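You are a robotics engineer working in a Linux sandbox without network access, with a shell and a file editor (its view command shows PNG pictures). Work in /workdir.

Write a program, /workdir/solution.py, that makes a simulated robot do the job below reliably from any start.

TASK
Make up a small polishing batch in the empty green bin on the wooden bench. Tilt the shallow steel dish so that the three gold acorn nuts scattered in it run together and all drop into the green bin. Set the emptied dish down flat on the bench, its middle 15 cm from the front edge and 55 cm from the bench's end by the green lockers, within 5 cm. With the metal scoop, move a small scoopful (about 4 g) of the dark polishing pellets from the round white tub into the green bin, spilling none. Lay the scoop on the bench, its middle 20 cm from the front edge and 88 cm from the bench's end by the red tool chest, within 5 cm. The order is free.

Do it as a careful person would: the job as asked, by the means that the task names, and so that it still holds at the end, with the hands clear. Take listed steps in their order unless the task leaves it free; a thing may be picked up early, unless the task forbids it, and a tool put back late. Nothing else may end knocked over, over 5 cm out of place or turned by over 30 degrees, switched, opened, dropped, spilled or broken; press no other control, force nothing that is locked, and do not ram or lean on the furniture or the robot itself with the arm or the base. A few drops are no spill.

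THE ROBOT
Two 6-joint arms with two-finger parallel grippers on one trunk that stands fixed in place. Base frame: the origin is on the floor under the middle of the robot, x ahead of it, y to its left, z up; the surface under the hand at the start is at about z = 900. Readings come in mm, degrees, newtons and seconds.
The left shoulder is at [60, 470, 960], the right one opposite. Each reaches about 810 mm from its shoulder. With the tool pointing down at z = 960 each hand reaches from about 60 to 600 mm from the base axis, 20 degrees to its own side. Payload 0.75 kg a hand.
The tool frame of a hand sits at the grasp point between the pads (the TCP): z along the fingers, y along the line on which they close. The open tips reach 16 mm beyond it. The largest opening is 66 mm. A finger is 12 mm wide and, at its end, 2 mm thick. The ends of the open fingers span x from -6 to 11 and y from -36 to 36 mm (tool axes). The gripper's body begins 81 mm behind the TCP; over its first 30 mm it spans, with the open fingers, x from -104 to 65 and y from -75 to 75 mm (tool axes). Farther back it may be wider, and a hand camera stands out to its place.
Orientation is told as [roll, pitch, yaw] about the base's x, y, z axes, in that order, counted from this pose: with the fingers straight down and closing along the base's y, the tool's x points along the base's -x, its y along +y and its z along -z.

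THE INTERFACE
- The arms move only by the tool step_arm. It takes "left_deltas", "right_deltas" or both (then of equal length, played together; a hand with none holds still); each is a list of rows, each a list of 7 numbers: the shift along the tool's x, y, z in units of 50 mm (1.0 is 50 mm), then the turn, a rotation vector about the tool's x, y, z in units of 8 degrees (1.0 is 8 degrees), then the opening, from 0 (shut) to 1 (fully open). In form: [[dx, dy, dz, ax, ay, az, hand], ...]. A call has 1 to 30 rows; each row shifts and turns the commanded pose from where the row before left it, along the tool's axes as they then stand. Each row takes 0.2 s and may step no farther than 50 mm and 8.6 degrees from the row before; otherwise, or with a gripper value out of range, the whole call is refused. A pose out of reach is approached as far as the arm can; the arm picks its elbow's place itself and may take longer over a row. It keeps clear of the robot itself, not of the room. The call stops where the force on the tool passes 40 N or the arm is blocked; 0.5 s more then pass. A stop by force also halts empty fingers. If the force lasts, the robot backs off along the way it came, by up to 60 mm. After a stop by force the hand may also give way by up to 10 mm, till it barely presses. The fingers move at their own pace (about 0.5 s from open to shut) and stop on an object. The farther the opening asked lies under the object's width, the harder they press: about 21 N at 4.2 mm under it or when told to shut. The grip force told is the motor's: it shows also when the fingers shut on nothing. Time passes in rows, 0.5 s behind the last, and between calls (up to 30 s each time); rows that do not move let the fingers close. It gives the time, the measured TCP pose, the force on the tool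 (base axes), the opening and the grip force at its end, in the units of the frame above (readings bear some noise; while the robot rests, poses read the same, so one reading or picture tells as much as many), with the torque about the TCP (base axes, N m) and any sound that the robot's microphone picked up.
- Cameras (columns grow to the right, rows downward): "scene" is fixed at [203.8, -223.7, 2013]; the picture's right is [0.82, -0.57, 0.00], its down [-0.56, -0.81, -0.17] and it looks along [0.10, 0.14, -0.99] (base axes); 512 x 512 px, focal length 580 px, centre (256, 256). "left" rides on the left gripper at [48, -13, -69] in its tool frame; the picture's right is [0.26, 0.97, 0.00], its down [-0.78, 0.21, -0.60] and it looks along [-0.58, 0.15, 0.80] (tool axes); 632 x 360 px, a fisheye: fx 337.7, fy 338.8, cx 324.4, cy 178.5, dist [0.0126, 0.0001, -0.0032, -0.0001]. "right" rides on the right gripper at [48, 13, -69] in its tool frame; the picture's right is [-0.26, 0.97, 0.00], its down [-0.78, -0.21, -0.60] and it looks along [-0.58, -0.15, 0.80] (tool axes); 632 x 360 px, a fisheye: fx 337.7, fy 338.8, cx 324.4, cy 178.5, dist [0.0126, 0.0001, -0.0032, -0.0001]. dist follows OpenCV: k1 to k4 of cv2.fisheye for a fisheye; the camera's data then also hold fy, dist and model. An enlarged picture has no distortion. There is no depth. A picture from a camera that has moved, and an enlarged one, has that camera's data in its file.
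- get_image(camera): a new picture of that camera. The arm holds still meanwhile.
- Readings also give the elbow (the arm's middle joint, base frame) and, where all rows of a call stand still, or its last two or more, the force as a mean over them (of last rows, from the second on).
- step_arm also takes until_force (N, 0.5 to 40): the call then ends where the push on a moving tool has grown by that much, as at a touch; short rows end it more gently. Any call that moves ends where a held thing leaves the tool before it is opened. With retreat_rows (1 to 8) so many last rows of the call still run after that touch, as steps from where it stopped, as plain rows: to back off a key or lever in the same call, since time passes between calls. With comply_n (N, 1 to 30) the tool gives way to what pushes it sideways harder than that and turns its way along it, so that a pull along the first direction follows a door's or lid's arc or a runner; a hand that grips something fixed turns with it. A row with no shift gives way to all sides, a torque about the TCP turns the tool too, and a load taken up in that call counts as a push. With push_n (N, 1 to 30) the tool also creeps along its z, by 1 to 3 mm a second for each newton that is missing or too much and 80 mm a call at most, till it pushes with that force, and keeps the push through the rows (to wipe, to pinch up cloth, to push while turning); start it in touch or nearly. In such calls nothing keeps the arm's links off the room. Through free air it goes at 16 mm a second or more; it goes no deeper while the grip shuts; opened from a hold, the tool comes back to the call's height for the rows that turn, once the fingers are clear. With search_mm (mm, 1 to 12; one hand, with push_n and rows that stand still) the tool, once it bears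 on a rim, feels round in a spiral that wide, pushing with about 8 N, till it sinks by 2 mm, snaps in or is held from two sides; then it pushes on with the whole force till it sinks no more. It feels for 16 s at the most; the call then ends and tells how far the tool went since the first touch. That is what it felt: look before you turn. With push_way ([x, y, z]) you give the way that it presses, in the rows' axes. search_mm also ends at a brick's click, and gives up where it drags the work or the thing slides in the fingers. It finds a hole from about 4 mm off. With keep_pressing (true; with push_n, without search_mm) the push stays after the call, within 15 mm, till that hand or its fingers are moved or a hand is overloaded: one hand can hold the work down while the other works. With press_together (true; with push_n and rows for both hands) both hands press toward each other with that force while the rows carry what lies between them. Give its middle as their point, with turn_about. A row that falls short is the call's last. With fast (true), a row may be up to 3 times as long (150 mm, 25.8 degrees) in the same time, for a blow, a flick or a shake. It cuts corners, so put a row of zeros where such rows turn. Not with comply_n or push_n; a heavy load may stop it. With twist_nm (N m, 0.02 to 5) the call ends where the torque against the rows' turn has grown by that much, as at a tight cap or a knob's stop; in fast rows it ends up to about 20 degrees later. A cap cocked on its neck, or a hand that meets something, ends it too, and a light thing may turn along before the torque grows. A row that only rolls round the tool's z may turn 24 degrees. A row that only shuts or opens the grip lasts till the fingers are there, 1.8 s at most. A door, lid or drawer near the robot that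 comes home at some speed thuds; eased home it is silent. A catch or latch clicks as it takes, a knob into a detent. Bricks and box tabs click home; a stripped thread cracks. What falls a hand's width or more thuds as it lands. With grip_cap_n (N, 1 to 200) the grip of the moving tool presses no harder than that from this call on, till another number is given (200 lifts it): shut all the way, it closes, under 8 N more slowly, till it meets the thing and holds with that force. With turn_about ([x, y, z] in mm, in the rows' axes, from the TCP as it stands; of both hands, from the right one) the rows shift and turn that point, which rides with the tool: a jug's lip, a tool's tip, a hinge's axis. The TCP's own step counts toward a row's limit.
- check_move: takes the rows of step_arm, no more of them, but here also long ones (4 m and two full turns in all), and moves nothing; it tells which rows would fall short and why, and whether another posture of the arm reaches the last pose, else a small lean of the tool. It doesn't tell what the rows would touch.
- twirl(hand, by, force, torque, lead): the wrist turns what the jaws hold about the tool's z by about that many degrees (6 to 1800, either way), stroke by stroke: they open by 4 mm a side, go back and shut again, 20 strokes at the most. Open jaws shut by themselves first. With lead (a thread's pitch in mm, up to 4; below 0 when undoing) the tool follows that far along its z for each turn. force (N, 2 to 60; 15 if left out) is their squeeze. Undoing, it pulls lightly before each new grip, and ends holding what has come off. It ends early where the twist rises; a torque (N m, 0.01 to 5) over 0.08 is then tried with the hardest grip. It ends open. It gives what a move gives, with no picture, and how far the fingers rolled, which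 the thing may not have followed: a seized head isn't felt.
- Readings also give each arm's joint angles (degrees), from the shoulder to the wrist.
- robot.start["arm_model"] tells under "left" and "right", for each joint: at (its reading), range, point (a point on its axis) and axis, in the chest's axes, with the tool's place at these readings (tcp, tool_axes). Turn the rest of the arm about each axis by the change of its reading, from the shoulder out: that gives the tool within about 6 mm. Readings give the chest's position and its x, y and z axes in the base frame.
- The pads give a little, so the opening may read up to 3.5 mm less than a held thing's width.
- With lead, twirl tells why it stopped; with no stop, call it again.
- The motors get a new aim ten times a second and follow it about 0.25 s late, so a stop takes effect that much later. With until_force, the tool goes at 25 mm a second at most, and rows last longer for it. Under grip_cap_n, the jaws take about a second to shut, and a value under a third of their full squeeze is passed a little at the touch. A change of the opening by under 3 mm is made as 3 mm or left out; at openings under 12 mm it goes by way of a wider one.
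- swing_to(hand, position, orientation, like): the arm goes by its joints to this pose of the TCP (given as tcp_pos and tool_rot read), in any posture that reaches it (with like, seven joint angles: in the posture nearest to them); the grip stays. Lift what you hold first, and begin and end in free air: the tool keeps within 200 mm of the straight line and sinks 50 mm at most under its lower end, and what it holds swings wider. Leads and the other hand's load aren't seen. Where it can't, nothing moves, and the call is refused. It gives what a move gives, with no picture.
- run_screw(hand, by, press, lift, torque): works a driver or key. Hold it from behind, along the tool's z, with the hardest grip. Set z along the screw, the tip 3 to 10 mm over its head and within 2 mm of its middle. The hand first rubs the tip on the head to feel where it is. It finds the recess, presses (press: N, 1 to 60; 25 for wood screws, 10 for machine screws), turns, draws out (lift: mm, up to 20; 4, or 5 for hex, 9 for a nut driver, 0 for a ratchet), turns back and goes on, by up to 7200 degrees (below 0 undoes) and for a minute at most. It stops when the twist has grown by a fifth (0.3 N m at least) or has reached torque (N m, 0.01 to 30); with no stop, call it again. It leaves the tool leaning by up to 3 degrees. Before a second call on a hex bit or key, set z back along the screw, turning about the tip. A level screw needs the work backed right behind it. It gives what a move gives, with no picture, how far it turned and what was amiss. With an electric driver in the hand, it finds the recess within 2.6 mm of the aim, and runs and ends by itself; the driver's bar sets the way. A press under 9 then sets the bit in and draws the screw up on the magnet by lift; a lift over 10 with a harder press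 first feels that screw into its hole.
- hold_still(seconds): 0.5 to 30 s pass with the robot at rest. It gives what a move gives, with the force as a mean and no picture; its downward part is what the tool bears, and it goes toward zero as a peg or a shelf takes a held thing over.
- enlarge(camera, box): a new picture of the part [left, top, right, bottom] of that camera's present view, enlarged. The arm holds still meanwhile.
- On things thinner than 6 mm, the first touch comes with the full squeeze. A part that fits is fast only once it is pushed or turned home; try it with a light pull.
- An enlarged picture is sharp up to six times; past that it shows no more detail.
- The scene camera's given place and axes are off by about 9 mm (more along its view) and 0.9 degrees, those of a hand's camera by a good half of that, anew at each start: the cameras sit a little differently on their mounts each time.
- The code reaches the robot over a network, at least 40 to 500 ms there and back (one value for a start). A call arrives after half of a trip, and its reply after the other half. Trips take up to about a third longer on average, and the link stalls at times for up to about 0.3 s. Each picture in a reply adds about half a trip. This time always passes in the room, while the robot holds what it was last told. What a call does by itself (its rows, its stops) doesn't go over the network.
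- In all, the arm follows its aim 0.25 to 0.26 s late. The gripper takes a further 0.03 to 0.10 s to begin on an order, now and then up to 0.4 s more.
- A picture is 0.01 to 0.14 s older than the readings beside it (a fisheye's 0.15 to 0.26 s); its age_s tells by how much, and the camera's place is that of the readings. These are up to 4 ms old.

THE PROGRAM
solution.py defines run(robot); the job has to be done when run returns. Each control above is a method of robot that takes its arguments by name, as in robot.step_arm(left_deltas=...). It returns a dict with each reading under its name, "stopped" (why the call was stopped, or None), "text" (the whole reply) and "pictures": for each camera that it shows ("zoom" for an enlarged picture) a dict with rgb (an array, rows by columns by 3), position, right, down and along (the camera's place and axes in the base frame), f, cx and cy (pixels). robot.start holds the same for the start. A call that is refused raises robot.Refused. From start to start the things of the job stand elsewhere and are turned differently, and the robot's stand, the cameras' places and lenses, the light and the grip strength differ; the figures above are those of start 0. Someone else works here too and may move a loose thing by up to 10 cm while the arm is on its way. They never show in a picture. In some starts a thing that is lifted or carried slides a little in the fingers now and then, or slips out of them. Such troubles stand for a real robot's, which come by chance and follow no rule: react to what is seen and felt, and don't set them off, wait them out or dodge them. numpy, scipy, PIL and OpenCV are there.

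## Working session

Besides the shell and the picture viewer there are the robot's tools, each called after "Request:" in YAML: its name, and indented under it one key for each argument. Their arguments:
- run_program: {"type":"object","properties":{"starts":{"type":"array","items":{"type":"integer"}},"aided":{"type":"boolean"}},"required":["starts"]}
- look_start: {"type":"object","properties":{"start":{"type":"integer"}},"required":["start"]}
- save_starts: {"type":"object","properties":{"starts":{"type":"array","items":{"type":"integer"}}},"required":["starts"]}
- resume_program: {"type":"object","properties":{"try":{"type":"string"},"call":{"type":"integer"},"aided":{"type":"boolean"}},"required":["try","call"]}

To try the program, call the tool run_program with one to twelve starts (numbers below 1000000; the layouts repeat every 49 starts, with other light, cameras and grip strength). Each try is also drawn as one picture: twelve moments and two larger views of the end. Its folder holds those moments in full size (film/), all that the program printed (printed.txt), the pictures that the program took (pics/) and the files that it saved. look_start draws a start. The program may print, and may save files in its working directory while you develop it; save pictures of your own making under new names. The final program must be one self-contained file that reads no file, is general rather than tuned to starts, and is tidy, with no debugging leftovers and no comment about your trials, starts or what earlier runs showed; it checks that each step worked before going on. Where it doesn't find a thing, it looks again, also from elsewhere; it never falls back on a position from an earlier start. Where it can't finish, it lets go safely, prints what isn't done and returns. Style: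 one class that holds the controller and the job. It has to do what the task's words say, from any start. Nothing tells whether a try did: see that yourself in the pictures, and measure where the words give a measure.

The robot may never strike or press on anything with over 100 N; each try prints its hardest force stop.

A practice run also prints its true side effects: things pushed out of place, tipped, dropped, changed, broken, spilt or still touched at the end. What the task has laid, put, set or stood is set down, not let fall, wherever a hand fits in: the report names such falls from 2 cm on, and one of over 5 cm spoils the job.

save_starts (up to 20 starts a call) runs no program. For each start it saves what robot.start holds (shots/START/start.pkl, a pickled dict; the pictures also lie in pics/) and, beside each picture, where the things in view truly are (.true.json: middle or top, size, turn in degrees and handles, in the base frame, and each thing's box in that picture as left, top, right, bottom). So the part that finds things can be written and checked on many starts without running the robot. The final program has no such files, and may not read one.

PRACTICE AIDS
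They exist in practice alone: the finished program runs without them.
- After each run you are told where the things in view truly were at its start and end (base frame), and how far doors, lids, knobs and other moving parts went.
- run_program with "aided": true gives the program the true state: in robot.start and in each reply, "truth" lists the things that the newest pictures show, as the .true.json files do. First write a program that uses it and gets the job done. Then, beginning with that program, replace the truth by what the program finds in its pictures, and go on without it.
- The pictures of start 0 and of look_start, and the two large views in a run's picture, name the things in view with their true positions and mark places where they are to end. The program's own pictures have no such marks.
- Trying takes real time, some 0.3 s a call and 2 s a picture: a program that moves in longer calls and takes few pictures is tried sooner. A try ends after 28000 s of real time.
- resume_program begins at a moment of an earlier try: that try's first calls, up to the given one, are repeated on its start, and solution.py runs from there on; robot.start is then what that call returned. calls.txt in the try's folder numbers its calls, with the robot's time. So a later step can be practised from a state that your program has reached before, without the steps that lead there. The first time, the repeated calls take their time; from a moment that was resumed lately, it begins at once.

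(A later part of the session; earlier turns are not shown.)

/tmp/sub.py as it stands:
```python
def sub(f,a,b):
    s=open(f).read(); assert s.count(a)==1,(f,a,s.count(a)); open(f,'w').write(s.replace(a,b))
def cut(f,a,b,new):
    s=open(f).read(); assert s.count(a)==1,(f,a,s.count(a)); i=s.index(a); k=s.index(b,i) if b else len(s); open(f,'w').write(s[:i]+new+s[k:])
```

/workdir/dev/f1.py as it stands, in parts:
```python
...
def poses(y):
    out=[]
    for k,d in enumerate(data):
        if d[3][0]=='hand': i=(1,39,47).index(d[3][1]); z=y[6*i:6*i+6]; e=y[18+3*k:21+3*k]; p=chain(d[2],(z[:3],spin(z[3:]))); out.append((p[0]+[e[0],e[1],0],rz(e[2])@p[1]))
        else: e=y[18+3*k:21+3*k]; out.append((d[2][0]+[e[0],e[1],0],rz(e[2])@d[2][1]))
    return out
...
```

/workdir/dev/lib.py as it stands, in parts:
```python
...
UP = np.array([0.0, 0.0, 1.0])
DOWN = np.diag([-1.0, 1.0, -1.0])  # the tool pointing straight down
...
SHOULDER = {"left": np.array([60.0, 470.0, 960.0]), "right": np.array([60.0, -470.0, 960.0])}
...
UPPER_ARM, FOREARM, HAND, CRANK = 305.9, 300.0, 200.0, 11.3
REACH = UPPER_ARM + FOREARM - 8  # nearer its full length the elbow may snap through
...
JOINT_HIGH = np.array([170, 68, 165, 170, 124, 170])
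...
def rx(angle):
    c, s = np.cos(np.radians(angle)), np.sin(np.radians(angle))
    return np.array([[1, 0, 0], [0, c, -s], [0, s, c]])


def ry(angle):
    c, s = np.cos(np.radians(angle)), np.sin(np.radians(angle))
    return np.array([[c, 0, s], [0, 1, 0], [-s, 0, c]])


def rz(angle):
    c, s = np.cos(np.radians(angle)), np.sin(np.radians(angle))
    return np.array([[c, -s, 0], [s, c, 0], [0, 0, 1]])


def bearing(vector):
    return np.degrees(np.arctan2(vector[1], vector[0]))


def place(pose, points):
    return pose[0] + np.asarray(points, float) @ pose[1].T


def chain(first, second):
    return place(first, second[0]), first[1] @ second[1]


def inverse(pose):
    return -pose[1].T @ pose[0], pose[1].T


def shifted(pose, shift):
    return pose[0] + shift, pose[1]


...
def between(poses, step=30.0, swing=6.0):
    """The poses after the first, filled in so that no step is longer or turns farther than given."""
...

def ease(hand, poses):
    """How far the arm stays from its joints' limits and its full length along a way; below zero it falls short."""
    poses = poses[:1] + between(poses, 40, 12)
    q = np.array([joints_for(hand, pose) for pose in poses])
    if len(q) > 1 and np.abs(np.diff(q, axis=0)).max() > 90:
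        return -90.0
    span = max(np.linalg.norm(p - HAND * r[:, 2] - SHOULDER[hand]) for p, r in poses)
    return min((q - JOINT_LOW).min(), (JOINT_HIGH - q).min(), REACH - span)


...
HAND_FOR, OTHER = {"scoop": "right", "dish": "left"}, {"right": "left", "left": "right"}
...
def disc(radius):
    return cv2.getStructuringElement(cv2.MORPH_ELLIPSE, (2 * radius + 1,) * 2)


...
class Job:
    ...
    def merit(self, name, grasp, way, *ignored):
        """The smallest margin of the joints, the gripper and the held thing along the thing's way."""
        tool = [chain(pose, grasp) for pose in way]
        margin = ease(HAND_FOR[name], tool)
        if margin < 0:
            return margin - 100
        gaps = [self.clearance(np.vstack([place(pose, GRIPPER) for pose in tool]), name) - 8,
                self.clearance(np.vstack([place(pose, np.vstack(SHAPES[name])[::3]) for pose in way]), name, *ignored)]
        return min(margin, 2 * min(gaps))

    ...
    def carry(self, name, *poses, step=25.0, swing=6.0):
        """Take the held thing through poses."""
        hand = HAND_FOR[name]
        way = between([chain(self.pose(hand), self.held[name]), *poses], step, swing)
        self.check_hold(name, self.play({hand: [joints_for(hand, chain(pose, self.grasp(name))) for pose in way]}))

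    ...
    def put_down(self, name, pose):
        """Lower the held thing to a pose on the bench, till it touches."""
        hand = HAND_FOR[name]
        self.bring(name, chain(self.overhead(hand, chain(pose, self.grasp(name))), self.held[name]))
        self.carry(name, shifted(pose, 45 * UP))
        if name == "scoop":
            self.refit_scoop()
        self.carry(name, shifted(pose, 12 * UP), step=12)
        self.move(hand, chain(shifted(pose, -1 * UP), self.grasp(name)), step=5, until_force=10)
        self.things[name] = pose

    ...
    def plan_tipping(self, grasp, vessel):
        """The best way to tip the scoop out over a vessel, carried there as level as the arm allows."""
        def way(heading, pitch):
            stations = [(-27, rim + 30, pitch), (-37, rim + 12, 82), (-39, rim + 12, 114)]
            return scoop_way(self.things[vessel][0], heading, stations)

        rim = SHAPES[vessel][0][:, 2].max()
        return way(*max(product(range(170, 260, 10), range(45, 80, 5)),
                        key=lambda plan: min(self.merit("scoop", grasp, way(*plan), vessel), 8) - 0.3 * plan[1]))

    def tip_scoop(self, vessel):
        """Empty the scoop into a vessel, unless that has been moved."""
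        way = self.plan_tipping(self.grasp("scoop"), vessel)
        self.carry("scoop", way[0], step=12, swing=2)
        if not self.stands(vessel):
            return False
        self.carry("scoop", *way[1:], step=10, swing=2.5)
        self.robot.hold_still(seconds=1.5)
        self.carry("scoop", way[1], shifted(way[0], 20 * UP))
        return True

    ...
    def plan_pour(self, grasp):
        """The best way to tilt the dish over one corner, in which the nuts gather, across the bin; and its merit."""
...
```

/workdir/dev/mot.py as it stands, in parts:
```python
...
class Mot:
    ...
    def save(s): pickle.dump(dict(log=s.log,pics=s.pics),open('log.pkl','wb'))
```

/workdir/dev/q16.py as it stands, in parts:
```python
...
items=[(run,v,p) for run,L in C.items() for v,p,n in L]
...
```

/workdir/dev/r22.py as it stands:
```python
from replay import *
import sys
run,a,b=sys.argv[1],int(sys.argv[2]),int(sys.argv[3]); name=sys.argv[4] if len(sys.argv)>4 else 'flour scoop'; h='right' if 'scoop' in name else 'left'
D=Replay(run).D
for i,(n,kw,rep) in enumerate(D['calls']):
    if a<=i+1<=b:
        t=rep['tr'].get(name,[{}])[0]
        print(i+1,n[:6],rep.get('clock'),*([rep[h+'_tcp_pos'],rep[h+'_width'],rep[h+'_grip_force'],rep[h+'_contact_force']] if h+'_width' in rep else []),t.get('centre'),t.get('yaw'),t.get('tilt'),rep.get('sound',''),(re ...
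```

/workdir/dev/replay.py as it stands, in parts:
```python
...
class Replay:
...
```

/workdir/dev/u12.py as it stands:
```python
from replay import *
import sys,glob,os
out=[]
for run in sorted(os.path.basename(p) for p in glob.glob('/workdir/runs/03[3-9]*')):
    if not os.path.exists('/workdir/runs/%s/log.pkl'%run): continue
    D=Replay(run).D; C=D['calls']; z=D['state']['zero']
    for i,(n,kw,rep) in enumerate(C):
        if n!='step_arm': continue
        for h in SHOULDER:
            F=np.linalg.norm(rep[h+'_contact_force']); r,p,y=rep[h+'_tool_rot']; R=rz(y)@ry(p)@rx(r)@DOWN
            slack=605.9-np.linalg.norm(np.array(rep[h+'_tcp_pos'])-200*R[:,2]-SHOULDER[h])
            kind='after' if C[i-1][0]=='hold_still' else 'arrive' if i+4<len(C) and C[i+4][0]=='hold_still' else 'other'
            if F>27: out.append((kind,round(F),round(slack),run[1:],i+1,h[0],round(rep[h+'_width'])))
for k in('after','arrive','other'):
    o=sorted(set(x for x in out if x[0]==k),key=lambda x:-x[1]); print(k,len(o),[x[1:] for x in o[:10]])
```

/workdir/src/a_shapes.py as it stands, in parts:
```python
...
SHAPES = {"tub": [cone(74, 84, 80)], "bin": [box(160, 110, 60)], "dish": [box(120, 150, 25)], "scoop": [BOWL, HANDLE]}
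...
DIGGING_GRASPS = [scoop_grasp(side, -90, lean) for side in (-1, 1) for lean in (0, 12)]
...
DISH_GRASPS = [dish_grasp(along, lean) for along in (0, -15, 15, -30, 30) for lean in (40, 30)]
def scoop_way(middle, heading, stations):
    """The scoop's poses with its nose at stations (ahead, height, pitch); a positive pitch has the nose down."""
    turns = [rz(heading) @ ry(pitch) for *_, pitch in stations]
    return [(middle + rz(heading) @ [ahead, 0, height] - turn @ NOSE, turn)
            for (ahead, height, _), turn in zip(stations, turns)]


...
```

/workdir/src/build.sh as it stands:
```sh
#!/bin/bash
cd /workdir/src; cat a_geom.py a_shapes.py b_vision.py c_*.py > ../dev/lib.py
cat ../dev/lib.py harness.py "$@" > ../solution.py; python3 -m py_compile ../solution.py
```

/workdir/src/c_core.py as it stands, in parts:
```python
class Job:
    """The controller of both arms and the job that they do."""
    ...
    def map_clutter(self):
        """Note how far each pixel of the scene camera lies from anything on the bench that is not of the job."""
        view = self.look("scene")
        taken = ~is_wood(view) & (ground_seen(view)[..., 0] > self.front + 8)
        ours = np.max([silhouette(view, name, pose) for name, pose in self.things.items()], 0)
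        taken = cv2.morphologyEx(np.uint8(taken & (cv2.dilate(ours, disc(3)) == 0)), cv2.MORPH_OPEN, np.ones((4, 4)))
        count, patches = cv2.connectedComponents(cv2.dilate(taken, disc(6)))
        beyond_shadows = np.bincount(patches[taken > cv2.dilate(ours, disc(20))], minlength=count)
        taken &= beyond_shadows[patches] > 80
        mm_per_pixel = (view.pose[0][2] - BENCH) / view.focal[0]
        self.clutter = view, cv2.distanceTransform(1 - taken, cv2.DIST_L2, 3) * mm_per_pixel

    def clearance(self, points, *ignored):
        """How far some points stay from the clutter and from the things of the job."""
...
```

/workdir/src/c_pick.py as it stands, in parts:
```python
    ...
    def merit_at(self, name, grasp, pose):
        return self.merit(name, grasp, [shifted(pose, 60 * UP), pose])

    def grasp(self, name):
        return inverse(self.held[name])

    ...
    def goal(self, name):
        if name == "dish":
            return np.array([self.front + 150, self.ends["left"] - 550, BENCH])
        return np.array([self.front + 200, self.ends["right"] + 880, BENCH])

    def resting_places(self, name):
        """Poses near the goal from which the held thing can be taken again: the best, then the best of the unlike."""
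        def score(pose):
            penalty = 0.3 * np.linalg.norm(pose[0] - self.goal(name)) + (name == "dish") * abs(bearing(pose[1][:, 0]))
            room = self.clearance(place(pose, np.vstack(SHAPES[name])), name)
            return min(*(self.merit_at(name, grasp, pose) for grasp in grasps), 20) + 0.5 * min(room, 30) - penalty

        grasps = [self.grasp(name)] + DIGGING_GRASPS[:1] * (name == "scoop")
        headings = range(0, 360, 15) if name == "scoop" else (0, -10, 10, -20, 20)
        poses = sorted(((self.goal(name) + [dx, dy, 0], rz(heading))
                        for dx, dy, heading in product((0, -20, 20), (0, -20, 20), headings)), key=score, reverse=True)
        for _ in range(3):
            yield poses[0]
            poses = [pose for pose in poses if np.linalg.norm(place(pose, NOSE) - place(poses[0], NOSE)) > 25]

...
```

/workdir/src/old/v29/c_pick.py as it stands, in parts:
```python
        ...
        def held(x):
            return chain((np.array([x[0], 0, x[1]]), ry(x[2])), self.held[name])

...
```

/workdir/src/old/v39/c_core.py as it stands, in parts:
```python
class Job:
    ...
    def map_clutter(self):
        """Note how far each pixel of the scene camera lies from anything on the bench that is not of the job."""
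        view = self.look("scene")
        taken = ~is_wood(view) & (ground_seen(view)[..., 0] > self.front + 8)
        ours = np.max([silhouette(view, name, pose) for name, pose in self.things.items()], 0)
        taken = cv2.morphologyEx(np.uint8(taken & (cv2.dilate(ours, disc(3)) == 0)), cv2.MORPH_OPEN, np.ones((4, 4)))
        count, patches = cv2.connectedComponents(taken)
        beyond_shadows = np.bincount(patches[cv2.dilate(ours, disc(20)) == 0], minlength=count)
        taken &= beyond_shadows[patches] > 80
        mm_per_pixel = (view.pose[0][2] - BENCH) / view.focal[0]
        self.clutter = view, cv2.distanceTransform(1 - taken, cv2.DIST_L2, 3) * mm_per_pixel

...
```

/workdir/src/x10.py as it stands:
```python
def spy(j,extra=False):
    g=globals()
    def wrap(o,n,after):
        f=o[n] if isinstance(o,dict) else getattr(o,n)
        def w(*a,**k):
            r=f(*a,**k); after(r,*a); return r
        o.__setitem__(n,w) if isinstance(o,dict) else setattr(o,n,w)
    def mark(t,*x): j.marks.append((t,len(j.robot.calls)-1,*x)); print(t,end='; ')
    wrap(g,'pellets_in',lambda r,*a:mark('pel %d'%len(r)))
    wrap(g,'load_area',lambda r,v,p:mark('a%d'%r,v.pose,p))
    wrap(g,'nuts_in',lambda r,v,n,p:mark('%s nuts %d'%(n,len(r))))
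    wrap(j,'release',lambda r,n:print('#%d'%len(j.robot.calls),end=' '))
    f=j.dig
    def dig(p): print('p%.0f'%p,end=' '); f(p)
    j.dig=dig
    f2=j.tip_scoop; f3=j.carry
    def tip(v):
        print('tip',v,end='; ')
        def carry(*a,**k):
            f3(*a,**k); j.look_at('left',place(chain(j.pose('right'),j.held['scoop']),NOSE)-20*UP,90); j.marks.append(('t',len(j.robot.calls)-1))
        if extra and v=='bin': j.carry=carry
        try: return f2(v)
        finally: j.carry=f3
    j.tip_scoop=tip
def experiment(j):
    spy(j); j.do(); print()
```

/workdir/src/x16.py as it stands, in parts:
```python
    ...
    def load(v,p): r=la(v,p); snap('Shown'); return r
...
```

```bash
cd /workdir/src; python3 - <<'E'
import sys; sys.path.insert(0,'/tmp')
from sub import *
sub('c_core.py','''        count, patches = cv2.connectedComponents(cv2.dilate(taken, disc(6)))
        beyond_shadows = np.bincount(patches[taken > cv2.dilate(ours, disc(20))], minlength=count)
        taken &= beyond_shadows[patches] > 80
''','''        count, patches = cv2.connectedComponents(taken)
        beyond_shadows = np.bincount(patches[cv2.dilate(ours, disc(20)) == 0], minlength=count)
        taken &= (beyond_shadows[patches] > 80) | (view.tone[..., 0] > 0.15)  # no shadow is warmer than the wood
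''')
sub('c_pick.py','''            room = self.clearance(place(pose, np.vstack(SHAPES[name])), name)
''','''            room = self.clearance(place(pose, np.vstack([body, body + 60 * UP])), name)
''')
sub('c_pick.py','''        grasps = [self.grasp(name)] + DIGGING_GRASPS[:1] * (name == "scoop")
''','''        body, grasps = np.vstack(SHAPES[name]), [self.grasp(name)] + DIGGING_GRASPS[:1] * (name == "scoop")
''')
E
./build.sh x10.py; cd ../dev; cat > u19.py <<'E'
# cached scene views: chosen resting places and their true gap to the knob
from replay import *
import os,time
C=pickle.load(open('clut.pkl','rb')); seen=set()
for run,c in C.items():
    if run[9:] in seen: continue
    seen.add(run[9:])
    class R: start=None
    j=Job(R); j.things=c['things']; j.front=c['front']; j.ends=c['ends']; j.look=lambda cam:c['view']; j.map_clutter()
    knob=c['top']+[-81,-150,970]; out=[]; t=time.time()
    for g in DIGGING_GRASPS[::2]:
        j.held['scoop']=inverse(g); p=next(j.resting_places('scoop'))
        pts=place(p,np.vstack(SHAPES['scoop']))
        out.append((round(bearing(p[1][:,0])),*(p[0]-j.goal('scoop'))[:2].astype(int).tolist(),round(np.linalg.norm((pts-knob)[:,:2],axis=1).min()),round(j.merit_at('scoop',g,p))))
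    t=time.time()-t
    j.held={'dish':inverse(DISH_GRASPS[0])}; p=next(j.resting_places('dish'))
    print(run[9:],*out,round(bearing(p[1][:,0])),*(p[0]-j.goal('dish'))[:2].astype(int),'%.1fs'%t,end=' | ',flush=True)
E
python3 u19.py
```

```text
1 (45, 0, 0, 38, 38) (45, 0, 0, 38, 41) 0 0 0 0.3s | 10 (45, 0, 0, 35, 41) (45, 0, 0, 35, 43) 0 0 0 0.3s | 12 (-120, 0, 0, 85, 20) (-45, 0, 0, 63, 20) 0 0 0 0.3s | 18 (45, 0, 0, 41, 36) (45, 0, 0, 41, 38) 0 0 0 0.3s | 2 (-135, 0, 0, 67, 32) (-135, 0, 0, 67, 20) 0 0 0 0.3s | 28 (-135, 0, 0, 60, 20) (45, 0, 0, 37, 45) 10 0 0 0.3s | 3 (60, 0, 0, 41, 32) (60, 0, 0, 41, 46) 10 0 0 0.3s | 48 (-135, 0, 0, 69, 34) (-30, 0, 0, 41, 28) 0 0 0 0.3s | 5 (-120, 0, 0, 79, 23) (45, -20, 0, 53, 44) 0 0 0 0.3s | 6 (45, 0, 0, 39, 36) (45, 0, 0, 39, 38) 0 0 0 0.3s | 7 (-135, 0, 0, 65, 40) (-45, 0, 0, 50, 17) 0 0 0 0.3s | 8 (-120, 0, 0, 85, 20) (-45, 0, 0, 65, 18) 0 0 0 0.3s | 11 (-135, 0, 0, 59, 46) (-45, 0, 0, 61, 23) 0 0 0 0.3s | 13 (60, 0, 0, 50, 45) (60, 0, 0, 50, 46) 10 0 0 0.3s | 14 (45, 0, 0, 49, 39) (45, 0, 0, 49, 42) 0 0 0 0.3s | 15 (45, 0, 0, 36, 37) (45, 0, 0, 36, 39) 0 0 0 0.3s | 27 (-120, 0, 0, 75, 44) (-30, 0, 0, 37, 24) 0 0 0 0.3s | 21 (-105, 0, 0, 78, 20) (-30, -20, 0, 55, 30) 0 0 0 0.3s | 102 (-105, 0, -20, 72, 20) (-30, -20, 0, 50, 32) 10 0 0 0.3s | 107 (-135, 0, 0, 65, 36) (-135, 0, 0, 65, 33) 0 0 0 0.3s | 115 (-135, 0, 0, 47, 45) (-120, 0, 0, 68, 22) 0 0 0 0.3s | 117 (45, 0, 0, 45, 43) (45, 0, 0, 45, 45) 0 0 0 0.3s | 118 (-120, 0, 0, 82, 36) (-45, 0, 0, 63, 20) 0 0 0 0.3s | 120 (60, 0, 0, 54, 24) (60, 0, 0, 54, 44) 0 0 0 0.3s | 121 (60, 0, 0, 54, 20) (60, 0, 0, 54, 44) 0 0 0 0.3s | 123 (60, 0, 0, 54, 41) (60, 0, 0, 54, 44) 0 0 0 0.3s | 124 (60, 0, 0, 59, 20) (60, 0, 0, 59, 44) 0 0 0 0.3s | 127 (-120, 0, 0, 74, 26) (-30, 0, 0, 38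, 24) 0 0 0 0.3s | 128 (45, 0, 0, 37, 38) (45, 0, 0, 37, 40) 0 0 0 0.3s | 129 (45, 0, 0, 41, 42) (45, 0, 0, 41, 44) 0 0 0 0.3s | 130 (-135, 0, 0, 60, 44) (-135, 0, 0, 60, 23) 10 0 0 0.3s | 133 (-120, 0, 0, 74, 33) (-45, 0, 0, 57, 23) 0 0 0 0.3s | 134 (45, 0, 0, 41, 37) (45, 0, 0, 41, 40) 0 0 0 0.3s | 135 (60, 0, 0, 56, 21) (60, 0, 0, 56, 44) 0 0 0 0.3s | 136 (60, 0, 0, 49, 23) (60, 0, 0, 49, 47) 0 0 0 0.3s | 138 (-135, 0, 0, 67, 35) (-135, 0, 0, 67, 32) 0 0 0 0.3s | 139 (-105, 0, 0, 76, 20) (-30, -20, 0, 51, 22) 0 0 0 0.3s | 140 (-105, 0, 0, 90, 20) (-30, -20, 0, 63, 27) 0 0 0 0.3s | 141 (-120, 0, 0, 76, 40) (-30, 0, 0, 32, 25) 0 0 0 0.3s | 142 (-105, 0, 0, 74, 20) (-120, -20, -20, 89, 20) 0 0 0 0.3s | 144 (-135, 0, 0, 49, 40) (-135, 0, 0, 49, 28) 0 0 0 0.3s | 145 (60, 0, 0, 52, 39) (60, 0, 0, 52, 44) 0 0 0 0.3s | 
```

```bash
cd /workdir/dev; grep -n "STOP\|Interr" ../runs/039_start130/printed.txt | cut -c1-600; python3 u12.py
```

```text
1:pel 0; p14 a226; p1 a252; tip bin; STOP 92 row 3 (right hand): the force on the tool passed its limit 
2:Interrupted: the scoop was stopped on its way
3:STOP 94 row 3 (right hand): the force on the tool passed its limit 
4:Interrupted: the scoop was stopped on its way
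after 71 [(39, 15, '39_start135', 117, 'r', 2), (37, 10, '39_start134', 206, 'r', 2), (37, 9, '39_start130', 91, 'r', 2), (37, 15, '39_start133', 118, 'r', 2), (37, 9, '39_start133', 170, 'r', 2), (37, 10, '39_start134', 139, 'r', 2), (37, 12, '38_start128', 98, 'r', 2), (37, 12, '39_start142', 95, 'r', 2), (37, 11, '35_start13', 109, 'r', 2), (36, 13, '33_start5', 96, 'r', 2)]
arrive 55 [(37, 15, '39_start133', 165, 'r', 2), (36, 12, '39_start136', 148, 'r', 2), (36, 16, '35_start1', 147, 'r', 2), (35, 18, '39_start145', 167, 'r', 2), (35, 13, '35_start8', 104, 'r', 2), (35, 15, '35_start11', 81, 'r', 2), (35, 14, '37_start28', 155, 'r', 2), (35, 24, '39_start135', 112, 'r', 2), (35, 20, '38_start128', 93, 'r', 2), (35, 20, '39_start134', 134, 'r', 2)]
other 193 [(35, 13, '33_start2', 108, 'r', 23), (35, 21, '36_start15', 236, 'l', 2), (35, 11, '36_start45', 230, 'l', 0), (35, 17, '33_start2', 63, 'r', 2), (34, 18, '36_start28', 76, 'r', 2), (34, 17, '36_start45', 233, 'l', 0), (34, 15, '33_start7', 139, 'l', 66), (34, 16, '33_start6', 128, 'r', 2), (34, 10, '33_start18', 180, 'r', 2), (34, 23, '39_start134', 207, 'r', 2)]
```

```bash
cd /workdir/dev; cat > u20.py <<'E'
from replay import *
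C=pickle.load(open('clut.pkl','rb')); seen=set()
def slack(p,g): t=chain(p,g); return 605.9-np.linalg.norm(t[0]-200*t[1][:,2]-SHOULDER['right'])
for run,c in list(C.items())[::-1]:
    if int(run[9:])%49 in seen: continue
    seen.add(int(run[9:])%49)
    if len(seen)>16: break
    class R: start=None
    j=Job(R); j.things=c['things']; j.front=c['front']; j.ends=c['ends']; j.look=lambda cam:c['view']; j.map_clutter()
    for g in DIGGING_GRASPS[:1]:
        w=j.plan_tipping(g,'bin'); h=bearing(w[0][1][:,0])%360; p=np.degrees(np.arcsin(-w[0][1][2,0]))
        print(run[9:],j.things['bin'][0][:2].round(),'h',round(h),'p',round(p),[round(slack(x,g)) for x in w],'exit',round(slack(shifted(w[0],20*UP),g)),round(slack(shifted(w[1],45*UP),g)),end=' best/pitch ')
        for pitch in (45,55,65,75):
            o=[]
            for hd in range(150,290,10):
                W=scoop_way(j.things['bin'][0],hd,[(-27,90,pitch),(-37,72,82),(-39,72,114)])
                if j.merit('scoop',g,W,'bin')>3: o.append((round(min(slack(x,g) for x in W)),hd))
            print(max(o) if o else None,end=' ')
        print()
E
python3 u20.py; python3 r22.py 039_start130 84 100 | cut -c1-200
```

```text
145 [422. -23.] h 200 p 55 [24, 123, 189] exit 14 105 best/pitch None (34, 210) (76, 210) (117, 210) 
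144 [413.  18.] h 220 p 55 [16, 130, 209] exit 7 112 best/pitch None (16, 220) (60, 220) (103, 220) 
142 [441.  26.] h 220 p 60 [20, 112, 190] exit 11 94 best/pitch None None (42, 220) (85, 220) 
141 [416.  89.] h 220 p 70 [24, 69, 143] exit 16 53 best/pitch None None None (44, 220) 
140 [388.  17.] h 210 p 55 [19, 123, 193] exit 9 105 best/pitch None (28, 220) (72, 220) (114, 220) 
139 [348.  80.] h 230 p 60 [24, 116, 195] exit 15 98 best/pitch None None (46, 230) (90, 230) 
138 [483.  44.] h 210 p 70 [18, 62, 133] exit 9 46 best/pitch None None None (51, 220) 
136 [374. -16.] h 220 p 45 [16, 175, 256] exit 6 155 best/pitch (16, 220) (60, 220) (104, 220) (147, 220) 
135 [422. -17.] h 220 p 50 [16, 155, 236] exit 6 135 best/pitch None (38, 220) (83, 220) (127, 220) 
134 [457.  22.] h 210 p 65 [26, 91, 163] exit 17 74 best/pitch None None (37, 220) (80, 220) 
133 [373. -18.] h 220 p 45 [18, 177, 258] exit 8 157 best/pitch (18, 220) (62, 220) (106, 220) (149, 220) 
130 [371.  34.] h 220 p 55 [22, 134, 210] exit 13 115 best/pitch None (22, 220) (65, 220) (107, 220) 
129 [419.  31.] h 210 p 60 [15, 100, 170] exit 6 83 best/pitch None None (36, 210) (75, 210) 
128 [462.   5.] h 210 p 60 [15, 103, 177] exit 6 86 best/pitch None None (47, 220) (91, 220) 
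127 [373.  82.] h 220 p 65 [25, 90, 163] exit 16 74 best/pitch None None (25, 220) (65, 220) 
124 [402.  35.] h 210 p 60 [20, 103, 172] exit 10 86 best/pitch None None (52, 220) (95, 220) 
84 step_a 137.7 [435.9, -124.3, 1150.9] 1.8 32.5 [10.9, 19.3, 6.7] [438.0, -146.0, 1124.0] 4.0 55  
85 enlarg None [438.0, -146.0, 1124.0] 4.0 55  
86 step_a 142.8 [428.0, 83.8, 1118.6] 1.8 33.2 [-8.5, -18.1, -6.2] [439.0, 66.0, 1094.0] 30.0 55  
87 get_im None [439.0, 66.0, 1094.0] 30.0 55  
88 get_im None [439.0, 66.0, 1094.0] 30.0 55  
89 step_a 149.2 [323.6, 27.7, 1081.8] 1.8 32.9 [1.2, 2.9, 5.1] [358.0, 19.0, 1068.0] -150.0 114  
90 hold_s 151.3 [322.9, 28.1, 1080.9] 1.8 32.9 [0.8, 2.1, 4.7] [357.0, 19.0, 1068.0] -150.0 114  
91 step_a 154.6 [430.9, 85.6, 1132.0] 1.8 32.7 [-15.0, -30.4, -15.1] [442.0, 67.0, 1108.0] 29.0 55  
92 step_a 155.9 [439.4, 69.1, 1138.1] 1.8 32.8 [-2.1, -2.6, 2.0] [448.0, 51.0, 1112.0] 21.0 53  stopped in row 3 (right hand): the force on the tool passed its limit 
93 step_a 157.1 [439.7, 69.9, 1138.3] 1.8 32.5 [3.4, 6.1, 8.0] [448.0, 52.0, 1112.0] 21.0 54  
94 step_a 158.3 [445.7, 50.6, 1142.0] 1.8 33.3 [-13.3, -24.1, -11.5] [451.0, 33.0, 1115.0] 13.0 52  stopped in row 3 (right hand): the force on the tool passed its limit 
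95 step_a 159.5 [445.7, 51.3, 1141.6] 1.8 33.2 [-14.3, -26.8, -14.0] [452.0, 34.0, 1114.0] 14.0 52  
96 step_a 163.5 [443.6, -336.7, 1108.0] 1.8 32.8 [2.4, 2.5, 5.3] [436.0, -366.0, 1090.0] 30.0 5  
97 step_a 165.7 [441.6, -338.5, 974.3] 1.8 32.8 [3.5, 0.2, 6.3] [435.0, -368.0, 956.0] 30.0 4  
98 get_im None [435.0, -368.0, 956.0] 30.0 4  
99 step_a 167.6 [440.4, -337.4, 946.8] 1.8 32.8 [2.9, -0.2, 6.2] [434.0, -368.0, 931.0] 29.0 3  
100 step_a 169.5 [439.0, -337.2, 935.8] 1.8 32.7 [-7.3, -3.4, -4.4] [433.0, -368.0, 921.0] 30.0 4  stopped in row 5 (right hand): the force on the tool changed by as muc
```

```bash
cd /workdir/dev; cat > u21.py <<'E'
from replay import *
import sys,glob,os
out=[]
for run in sorted(os.path.basename(p) for p in glob.glob('/workdir/runs/03[3-9]*')):
    if not os.path.exists('/workdir/runs/%s/log.pkl'%run): continue
    D=Replay(run).D; C=D['calls']
    for i,(n,kw,rep) in enumerate(C):
        if n!='step_arm': continue
        for h in SHOULDER:
            F=np.linalg.norm(rep[h+'_contact_force']); r,p,y=rep[h+'_tool_rot']; R=rz(y)@ry(p)@rx(r)@DOWN
            slack=605.9-np.linalg.norm(np.array(rep[h+'_tcp_pos'])-200*R[:,2]-SHOULDER[h])
            out.append((slack,F,h=='left',rep[h+'_width']))
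o=np.array(out); np.save('fs.npy',o)
for a,b in zip([0,10,14,18,22,26,30,35,40,50,60,80,120],[10,14,18,22,26,30,35,40,50,60,80,120,600]):
    s=''
    for left in (0,1):
        m=(o[:,0]>=a)&(o[:,0]<b)&(o[:,2]==left)
        s+='   n%5d '%m.sum()+(' '.join('%4.0f'%x for x in np.percentile(o[m,1],[50,90,100])) if m.any() else '')
    print(a,b,s)
E
python3 u21.py
```

```text
0 10    n   33   33   35   37   n   10   13   30   31
10 14    n   48   33   36   37   n    3   31   34   35
14 18    n   48   32   35   39   n   16   30   33   34
18 22    n   51   31   34   35   n   19   23   33   35
22 26    n   29   30   34   35   n    3   28   31   31
26 30    n   73   26   30   32   n   13   22   29   33
30 35    n   50   24   28   30   n   22   24   26   28
35 40    n   21   26   29   30   n   22   24   26   27
40 50    n  187   25   28   31   n   52   21   26   31
50 60    n  224   23   27   29   n  124   22   25   26
60 80    n  362   20   25   27   n  129   19   23   26
80 120    n  954    9   21   25   n  349   13   17   20
120 600    n 3846    6   14   22   n 5164    4   13   21
```

```bash
cd /workdir/dev; cat > u22.py <<'E'
from replay import *
import lib
C=pickle.load(open('clut.pkl','rb')); seen=set()
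def slack(p,g,h): t=chain(p,g); return 605.9-np.linalg.norm(t[0]-200*t[1][:,2]-SHOULDER[h])
e0=lib.ease
def e1(hand,poses):
    P=poses[:1]+between(poses,40,12)
    return min(e0(hand,poses),(REACH-max(np.linalg.norm(p-HAND*r[:,2]-SHOULDER[hand]) for p,r in P))/2.5)
for run,c in list(C.items())[::-1]:
    if int(run[9:])%49 in seen: continue
    seen.add(int(run[9:])%49)
    class R: start=None
    j=Job(R); j.things=c['things']; j.front=c['front']; j.ends=c['ends']; j.look=lambda cam:c['view']; j.map_clutter()
    print(run[9:],end=' ')
    for lib.ease in (e0,e1):
        g=DIGGING_GRASPS[0]; w=j.plan_tipping(g,'bin'); p=np.degrees(np.arcsin(-w[0][1][2,0]))
        print('tip',round(bearing(w[0][1][:,0])%360),round(p),round(slack(w[0],g,'right')),end=' ')
        g=max(DISH_GRASPS,key=lambda g:min(j.merit_at('dish',g,j.things['dish']),j.plan_pour(g)[0])-0.05*abs(g[0][0])); m,w=j.plan_pour(g)
        print('pour',round(g[0][0]),round(m),round(bearing(w[0][1][:,0])),[round(slack(x,g,'left')) for x in w],end='  || ')
    print()
E
python3 u22.py
```

```text
145 tip 200 55 24 pour 0 5 20 [147, 55, 44, 54]  || tip 210 55 34 pour 0 5 20 [147, 55, 44, 54]  || 
144 tip 220 55 16 pour 0 4 30 [175, 69, 52, 59]  || tip 220 60 38 pour 0 4 30 [175, 69, 52, 59]  || 
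142 tip 220 60 20 pour 0 5 30 [168, 65, 50, 58]  || tip 210 65 31 pour 0 5 30 [168, 65, 50, 58]  || 
141 tip 220 70 24 pour 0 6 30 [223, 128, 116, 125]  || tip 220 75 44 pour 0 6 30 [223, 128, 116, 125]  || 
140 tip 210 55 19 pour 0 6 30 [185, 76, 58, 64]  || tip 220 55 28 pour 0 6 30 [185, 76, 58, 64]  || 
139 tip 230 60 24 pour 15 4 20 [251, 160, 151, 159]  || tip 220 65 35 pour 15 4 20 [251, 160, 151, 159]  || 
138 tip 210 70 18 pour 0 5 30 [157, 61, 50, 59]  || tip 210 75 38 pour 0 5 30 [157, 61, 50, 59]  || 
136 tip 220 45 16 pour 0 5 20 [174, 76, 63, 72]  || tip 210 50 30 pour 0 5 20 [174, 76, 63, 72]  || 
135 tip 220 50 16 pour -15 6 30 [145, 41, 25, 34]  || tip 210 55 30 pour 0 5 20 [152, 61, 50, 60]  || 
134 tip 210 65 26 pour 0 6 30 [156, 55, 41, 49]  || tip 210 65 26 pour 0 6 30 [156, 55, 41, 49]  || 
133 tip 220 45 18 pour 0 5 20 [174, 75, 62, 70]  || tip 210 50 32 pour 0 5 20 [174, 75, 62, 70]  || 
130 tip 220 55 22 pour 15 6 30 [205, 91, 70, 74]  || tip 210 60 32 pour 15 6 30 [205, 91, 70, 74]  || 
129 tip 210 60 15 pour 0 6 30 [182, 78, 62, 70]  || tip 210 65 36 pour 0 6 30 [182, 78, 62, 70]  || 
128 tip 210 60 15 pour 0 6 30 [142, 39, 23, 31]  || tip 210 65 37 pour -15 6 30 [143, 45, 32, 42]  || 
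127 tip 220 65 25 pour 0 5 20 [244, 162, 157, 168]  || tip 220 65 25 pour 0 5 20 [244, 162, 157, 168]  || 
124 tip 210 60 20 pour 0 5 30 [192, 87, 71, 78]  || tip 220 60 31 pour 0 5 30 [192, 87, 71, 78]  || 
123 tip 220 60 26 pour 0 6 30 [179, 75, 59, 67]  || tip 220 60 26 pour 0 6 30 [179, 75, 59, 67]  || 
121 tip 210 60 17 pour 0 6 30 [180, 75, 60, 67]  || tip 210 65 38 pour 0 6 30 [180, 75, 60, 67]  || 
120 tip 210 55 18 pour 0 6 30 [163, 55, 37, 43]  || tip 220 55 27 pour 0 6 30 [163, 55, 37, 43]  || 
118 tip 210 70 23 pour 0 6 30 [144, 48, 35, 44]  || tip 210 75 44 pour 0 6 30 [144, 48, 35, 44]  || 
117 tip 210 55 18 pour -15 6 30 [140, 38, 23, 32]  || tip 210 60 40 pour 0 5 20 [145, 57, 48, 58]  || 
115 tip 210 45 19 pour 0 5 20 [163, 64, 50, 58]  || tip 220 45 25 pour 0 5 20 [163, 64, 50, 58]  || 
107 tip 220 60 24 pour 0 5 30 [178, 74, 59, 66]  || tip 210 65 34 pour 0 5 30 [178, 74, 59, 66]  || 
102 tip 210 60 16 pour 0 6 30 [203, 98, 82, 89]  || tip 210 65 35 pour 0 6 30 [203, 98, 82, 89]  || 
8 tip 210 60 21 pour 0 5 30 [205, 98, 82, 89]  || tip 220 60 32 pour 0 5 30 [205, 98, 82, 89]  || 
7 tip 200 65 19 pour -15 6 30 [181, 83, 70, 80]  || tip 200 70 37 pour -15 6 30 [181, 83, 70, 80]  || 
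48 tip 210 75 17 pour 0 6 30 [190, 99, 89, 99]  || tip 210 75 17 pour 0 6 30 [190, 99, 89, 99]  || 
28 tip 220 60 24 pour 0 3 0 [277, 231, 240, 257]  || tip 230 60 35 pour 0 3 0 [277, 231, 240, 257]  || 
21 tip 200 60 23 pour 0 5 20 [209, 116, 106, 116]  || tip 200 65 41 pour 0 5 20 [209, 116, 106, 116]  || 
2 tip 220 70 25 pour 0 5 30 [219, 123, 112, 121]  || tip 220 70 25 pour 0 5 30 [219, 123, 112, 121]  || 
14 tip 200 55 18 pour 0 6 20 [129, 39, 29, 39]  || tip 210 55 28 pour 0 6 20 [129, 39, 29, 39]  || 
1 tip 210 60 21 pour 0 6 30 [147, 43, 27, 34]  || tip 220 60 30 pour 0 5 30 [147, 43, 27, 34]  || 
27 tip 210 75 29 pour 0 6 30 [235, 138, 126, 135]  || tip 210 75 29 pour 0 6 30 [235, 138, 126, 135]  || 
15 tip 210 70 22 pour 15 7 40 [166, 47, 24, 27]  || tip 220 70 35 pour 0 6 30 [175, 78, 66, 75]  || 
13 tip 210 60 18 pour 0 6 30 [208, 103, 86, 93]  || tip 220 60 30 pour 0 6 30 [208, 103, 86, 93]  || 
11 tip 180 45 21 pour 0 5 20 [184, 77, 60, 67]  || tip 190 45 28 pour 0 5 20 [184, 77, 60, 67]  || 
6 tip 220 75 29 pour 0 7 40 [179, 71, 53, 59]  || tip 220 75 29 pour 0 7 40 [179, 71, 53, 59]  || 
5 tip 210 65 17 pour 0 6 30 [213, 112, 98, 105]  || tip 220 65 30 pour 0 6 30 [213, 112, 98, 105]  || 
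3 tip 230 50 19 pour 0 5 20 [232, 136, 124, 133]  || tip 220 55 33 pour 0 5 20 [232, 136, 124, 133]  || 
18 tip 210 75 14 pour 0 6 30 [188, 98, 88, 98]  || tip 210 75 14 pour 0 6 30 [188, 98, 88, 98]  || 
12 tip 200 60 20 pour 0 5 20 [127, 42, 34, 44]  || tip 210 60 31 pour 0 5 20 [127, 42, 34, 44]  || 
10 tip 220 75 27 pour 0 6 30 [230, 139, 129, 139]  || tip 220 75 27 pour 0 6 30 [230, 139, 129, 139]  || 
```

```bash
cd /workdir/dev; cat > u23.py <<'E'
from replay import *
import sys,glob,os
for h in SHOULDER:
  rows=[]
  for run in sorted(os.path.basename(p) for p in glob.glob('/workdir/runs/03[5-9]*')):
    if not os.path.exists('/workdir/runs/%s/log.pkl'%run): continue
    S=[(i+1,c[2]) for i,c in enumerate(Replay(run).D['calls']) if c[0]=='step_arm']
    for k in range(5,len(S)):
        w=[s[1][h+'_width'] for s in S[k-4:k+1]]
        if w[-1]>18 and 0.8<w[-2]<15 and max(w[:3])<15: rows.append((round(w[2]-w[0],1),run[1:],S[k][0],w[:4]))
  rows.sort(reverse=True); print(h,len(rows),*rows[:7],sep='\n')
E
python3 u23.py
```

```text
left
31
(0.0, '39_start145', 221, [2.4, 2.4, 2.4, 2.4])
(0.0, '39_start144', 165, [2.3, 2.3, 2.3, 2.3])
(0.0, '39_start142', 225, [2.3, 2.3, 2.3, 2.3])
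(0.0, '39_start141', 130, [2.2, 2.2, 2.2, 2.2])
(0.0, '39_start140', 148, [2.2, 2.2, 2.2, 2.2])
(0.0, '39_start139', 131, [2.4, 2.4, 2.4, 2.4])
(0.0, '39_start138', 284, [2.2, 2.2, 2.2, 2.2])
right
57
(4.8, '39_start144', 123, [1.7, 3.6, 6.5, 7.4])
(0.0, '39_start145', 178, [1.8, 1.8, 1.8, 1.8])
(0.0, '39_start145', 94, [1.8, 1.8, 1.8, 1.8])
(0.0, '39_start142', 182, [2.0, 2.0, 2.0, 2.0])
(0.0, '39_start142', 101, [2.0, 2.0, 2.0, 2.0])
(0.0, '39_start141', 87, [1.8, 1.8, 1.8, 1.8])
(0.0, '39_start140', 106, [1.8, 1.8, 1.8, 1.8])
```

```bash
cd /workdir/src; python3 - <<'E'
import sys; sys.path.insert(0,'/tmp')
from sub import *
sub('a_geom.py','def ease(hand, poses):','def ease(hand, poses, per_mm=1.0):')
sub('a_geom.py','(JOINT_HIGH - q).min(), REACH - span)','(JOINT_HIGH - q).min(), per_mm * (REACH - span))')
sub('c_pick.py','''        margin = ease(HAND_FOR[name], tool)
''','''        margin = ease(HAND_FOR[name], tool, 0.4)  # a nearly straight arm reads its own friction as a knock
''')
sub('c_pick.py','''        """Lower the held thing to a pose on the bench, till it touches."""
        hand = HAND_FOR[name]
''','''        """Lower the held thing to a pose on the bench, till it touches."""
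        def lower(height, step):
            width = self.now[hand + "_width"]
            self.carry(name, shifted(pose, height * UP), step=step)
            if self.now[hand + "_width"] > width + 0.8:
                raise RuntimeError(f"the {name} has met something, which prises the fingers apart")

        hand = HAND_FOR[name]
''')
sub('c_pick.py','''        self.carry(name, shifted(pose, 45 * UP))
''','''        lower(45, 25)
''')
sub('c_pick.py','''        self.carry(name, shifted(pose, 12 * UP), step=12)
''','''        lower(12, 12)
''')
sub('c_work.py','way[1], shifted(way[0], 20 * UP))','way[1], shifted(way[1], 45 * UP))')
sub('c_work.py','8) - 0.3 * plan[1]))','8) - 0.35 * plan[1]))')
E
tail -c 200 b_vision.py | cat -A | tail -4; head -c 60 c_core.py | cat -A; ./build.sh x10.py; awk 'length>120' ../dev/lib.py; grep -n -B3 "^class Job" ../dev/lib.py; cd ../dev; python3 u19.py | tr '|' '\n' | awk '{printf "%s |", $0} END {print ""}' | cut -c1-3500
```

```text
        if best < 0.4:$
            return np.reshape(found, (-1, 3))$
        found.append(grid[cell[::-1]])$
        cv2.circle(gold, cell, 38, 0, -1)$
class Job:$
    """The controller of both arms and the job th490-            return np.reshape(found, (-1, 3))
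491-        found.append(grid[cell[::-1]])
492-        cv2.circle(gold, cell, 38, 0, -1)
493:class Job:
1 (45, 0, 0, 38, 29) (45, 0, 0, 38, 38) 0 0 0 0.4s  | 10 (45, 0, 0, 35, 40) (45, 0, 0, 35, 43) 0 0 0 0.4s  | 12 (-120, 0, 0, 85, 20) (-45, 0, 0, 63, 20) 0 0 0 0.4s  | 18 (45, 0, 0, 41, 24) (45, 0, 0, 41, 30) 0 0 0 0.4s  | 2 (-105, 0, 0, 78, 21) (45, 0, 0, 41, 29) 0 0 0 0.4s  | 28 (-135, 0, 0, 60, 20) (45, 0, 0, 37, 45) 10 0 0 0.4s  | 3 (60, 0, 0, 41, 32) (60, 0, 0, 41, 46) 10 0 0 0.4s  | 48 (-120, 0, 0, 83, 21) (-30, 0, 0, 41, 23) 0 0 0 0.4s  | 5 (-120, 0, 0, 79, 23) (45, -20, 0, 53, 44) 0 0 0 0.4s  | 6 (45, 0, 0, 39, 23) (45, 0, 0, 39, 30) 0 0 0 0.4s  | 7 (-135, 0, 0, 65, 37) (-45, 0, 0, 50, 17) 0 0 0 0.4s  | 8 (-120, 0, 0, 85, 20) (-45, 0, 0, 65, 18) 0 0 0 0.4s  | 11 (-135, 0, 0, 59, 46) (-45, 0, 0, 61, 23) 0 0 0 0.4s  | 13 (60, 0, 0, 50, 45) (60, 0, 0, 50, 46) 10 0 0 0.4s  | 14 (45, 0, 0, 49, 33) (45, 0, 0, 49, 41) 0 0 0 0.4s  | 15 (45, 0, 0, 36, 25) (45, 0, 0, 36, 33) 0 0 0 0.4s  | 27 (-120, 0, 0, 75, 44) (-30, 0, 0, 37, 24) 0 0 0 0.4s  | 21 (-105, 0, 0, 78, 20) (-30, -20, 0, 55, 30) 0 0 0 0.4s  | 102 (-105, 0, -20, 72, 20) (-30, -20, 0, 50, 32) 10 0 0 0.4s  | 107 (-135, 0, 0, 65, 25) (-45, 0, 0, 64, 20) 0 0 0 0.3s  | 115 (-135, 0, 0, 47, 45) (-120, 0, 0, 68, 22) 0 0 0 0.4s  | 117 (45, 0, 0, 45, 43) (45, 0, 0, 45, 45) 0 0 0 0.4s  | 118 (-120, 0, 0, 82, 27) (-45, 0, 0, 63, 20) 0 0 0 0.4s  | 120 (60, 0, 0, 54, 24) (60, 0, 0, 54, 44) 0 0 0 0.4s  | 121 (60, 0, 0, 54, 20) (60, 0, 0, 54, 44) 0 0 0 0.4s  | 123 (60, 0, 0, 54, 41) (60, 0, 0, 54, 44) 0 0 0 0.3s  | 124 (60, 0, 0, 59, 20) (60, 0, 0, 59, 44) 0 0 0 0.4s  | 127 (-120, 0, 0, 74, 26) (-30, 0, 0, 38, 24) 0 0 0 0.3s  | 128 (45, 0, 0, 37, 29) (45, 0, 0, 37, 37) 0 0 0 0.3s  | 129 (45, 0, 0, 41, 42) (45, 0, 0, 41, 44) 0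 0 0 0.3s  | 130 (-135, 0, 0, 60, 44) (-135, 0, 0, 60, 23) 10 0 0 0.4s  | 133 (-120, 0, 0, 74, 33) (-45, 0, 0, 57, 23) 0 0 0 0.4s  | 134 (45, 0, 0, 41, 27) (45, 0, 0, 41, 35) 0 0 0 0.4s  | 135 (60, 0, 0, 56, 21) (60, 0, 0, 56, 44) 0 0 0 0.4s  | 136 (60, 0, 0, 49, 23) (60, 0, 0, 49, 47) 0 0 0 0.4s  | 138 (-135, 0, 0, 67, 22) (-30, 0, 0, 33, 26) 0 0 0 0.4s  | 139 (-105, 0, 0, 76, 20) (-30, -20, 0, 51, 22) 0 0 0 0.4s  | 140 (-105, 0, 0, 90, 20) (-30, -20, 0, 63, 27) 0 0 0 0.4s  | 141 (-120, 0, 0, 76, 34) (-30, 0, 0, 32, 25) 0 0 0 0.4s  | 142 (-105, 0, 0, 74, 20) (-120, -20, -20, 89, 20) 0 0 0 0.4s  | 144 (-135, 0, 0, 49, 37) (-135, 0, 0, 49, 28) 0 0 0 0.4s  | 145 (60, 0, 0, 52, 39) (60, 0, 0, 52, 44) 0 0 0 0.4s  |  |
```

```bash
cd /workdir/src; printf '\n\n' >> b_vision.py; ./build.sh x10.py; grep -n -B3 "^class Job" ../dev/lib.py; python3 -m pyflakes ../dev/lib.py 2>&1 | head
```

```text
492-        cv2.circle(gold, cell, 38, 0, -1)
493-
494-
495:class Job:
python3.13: No module named pyflakes
```

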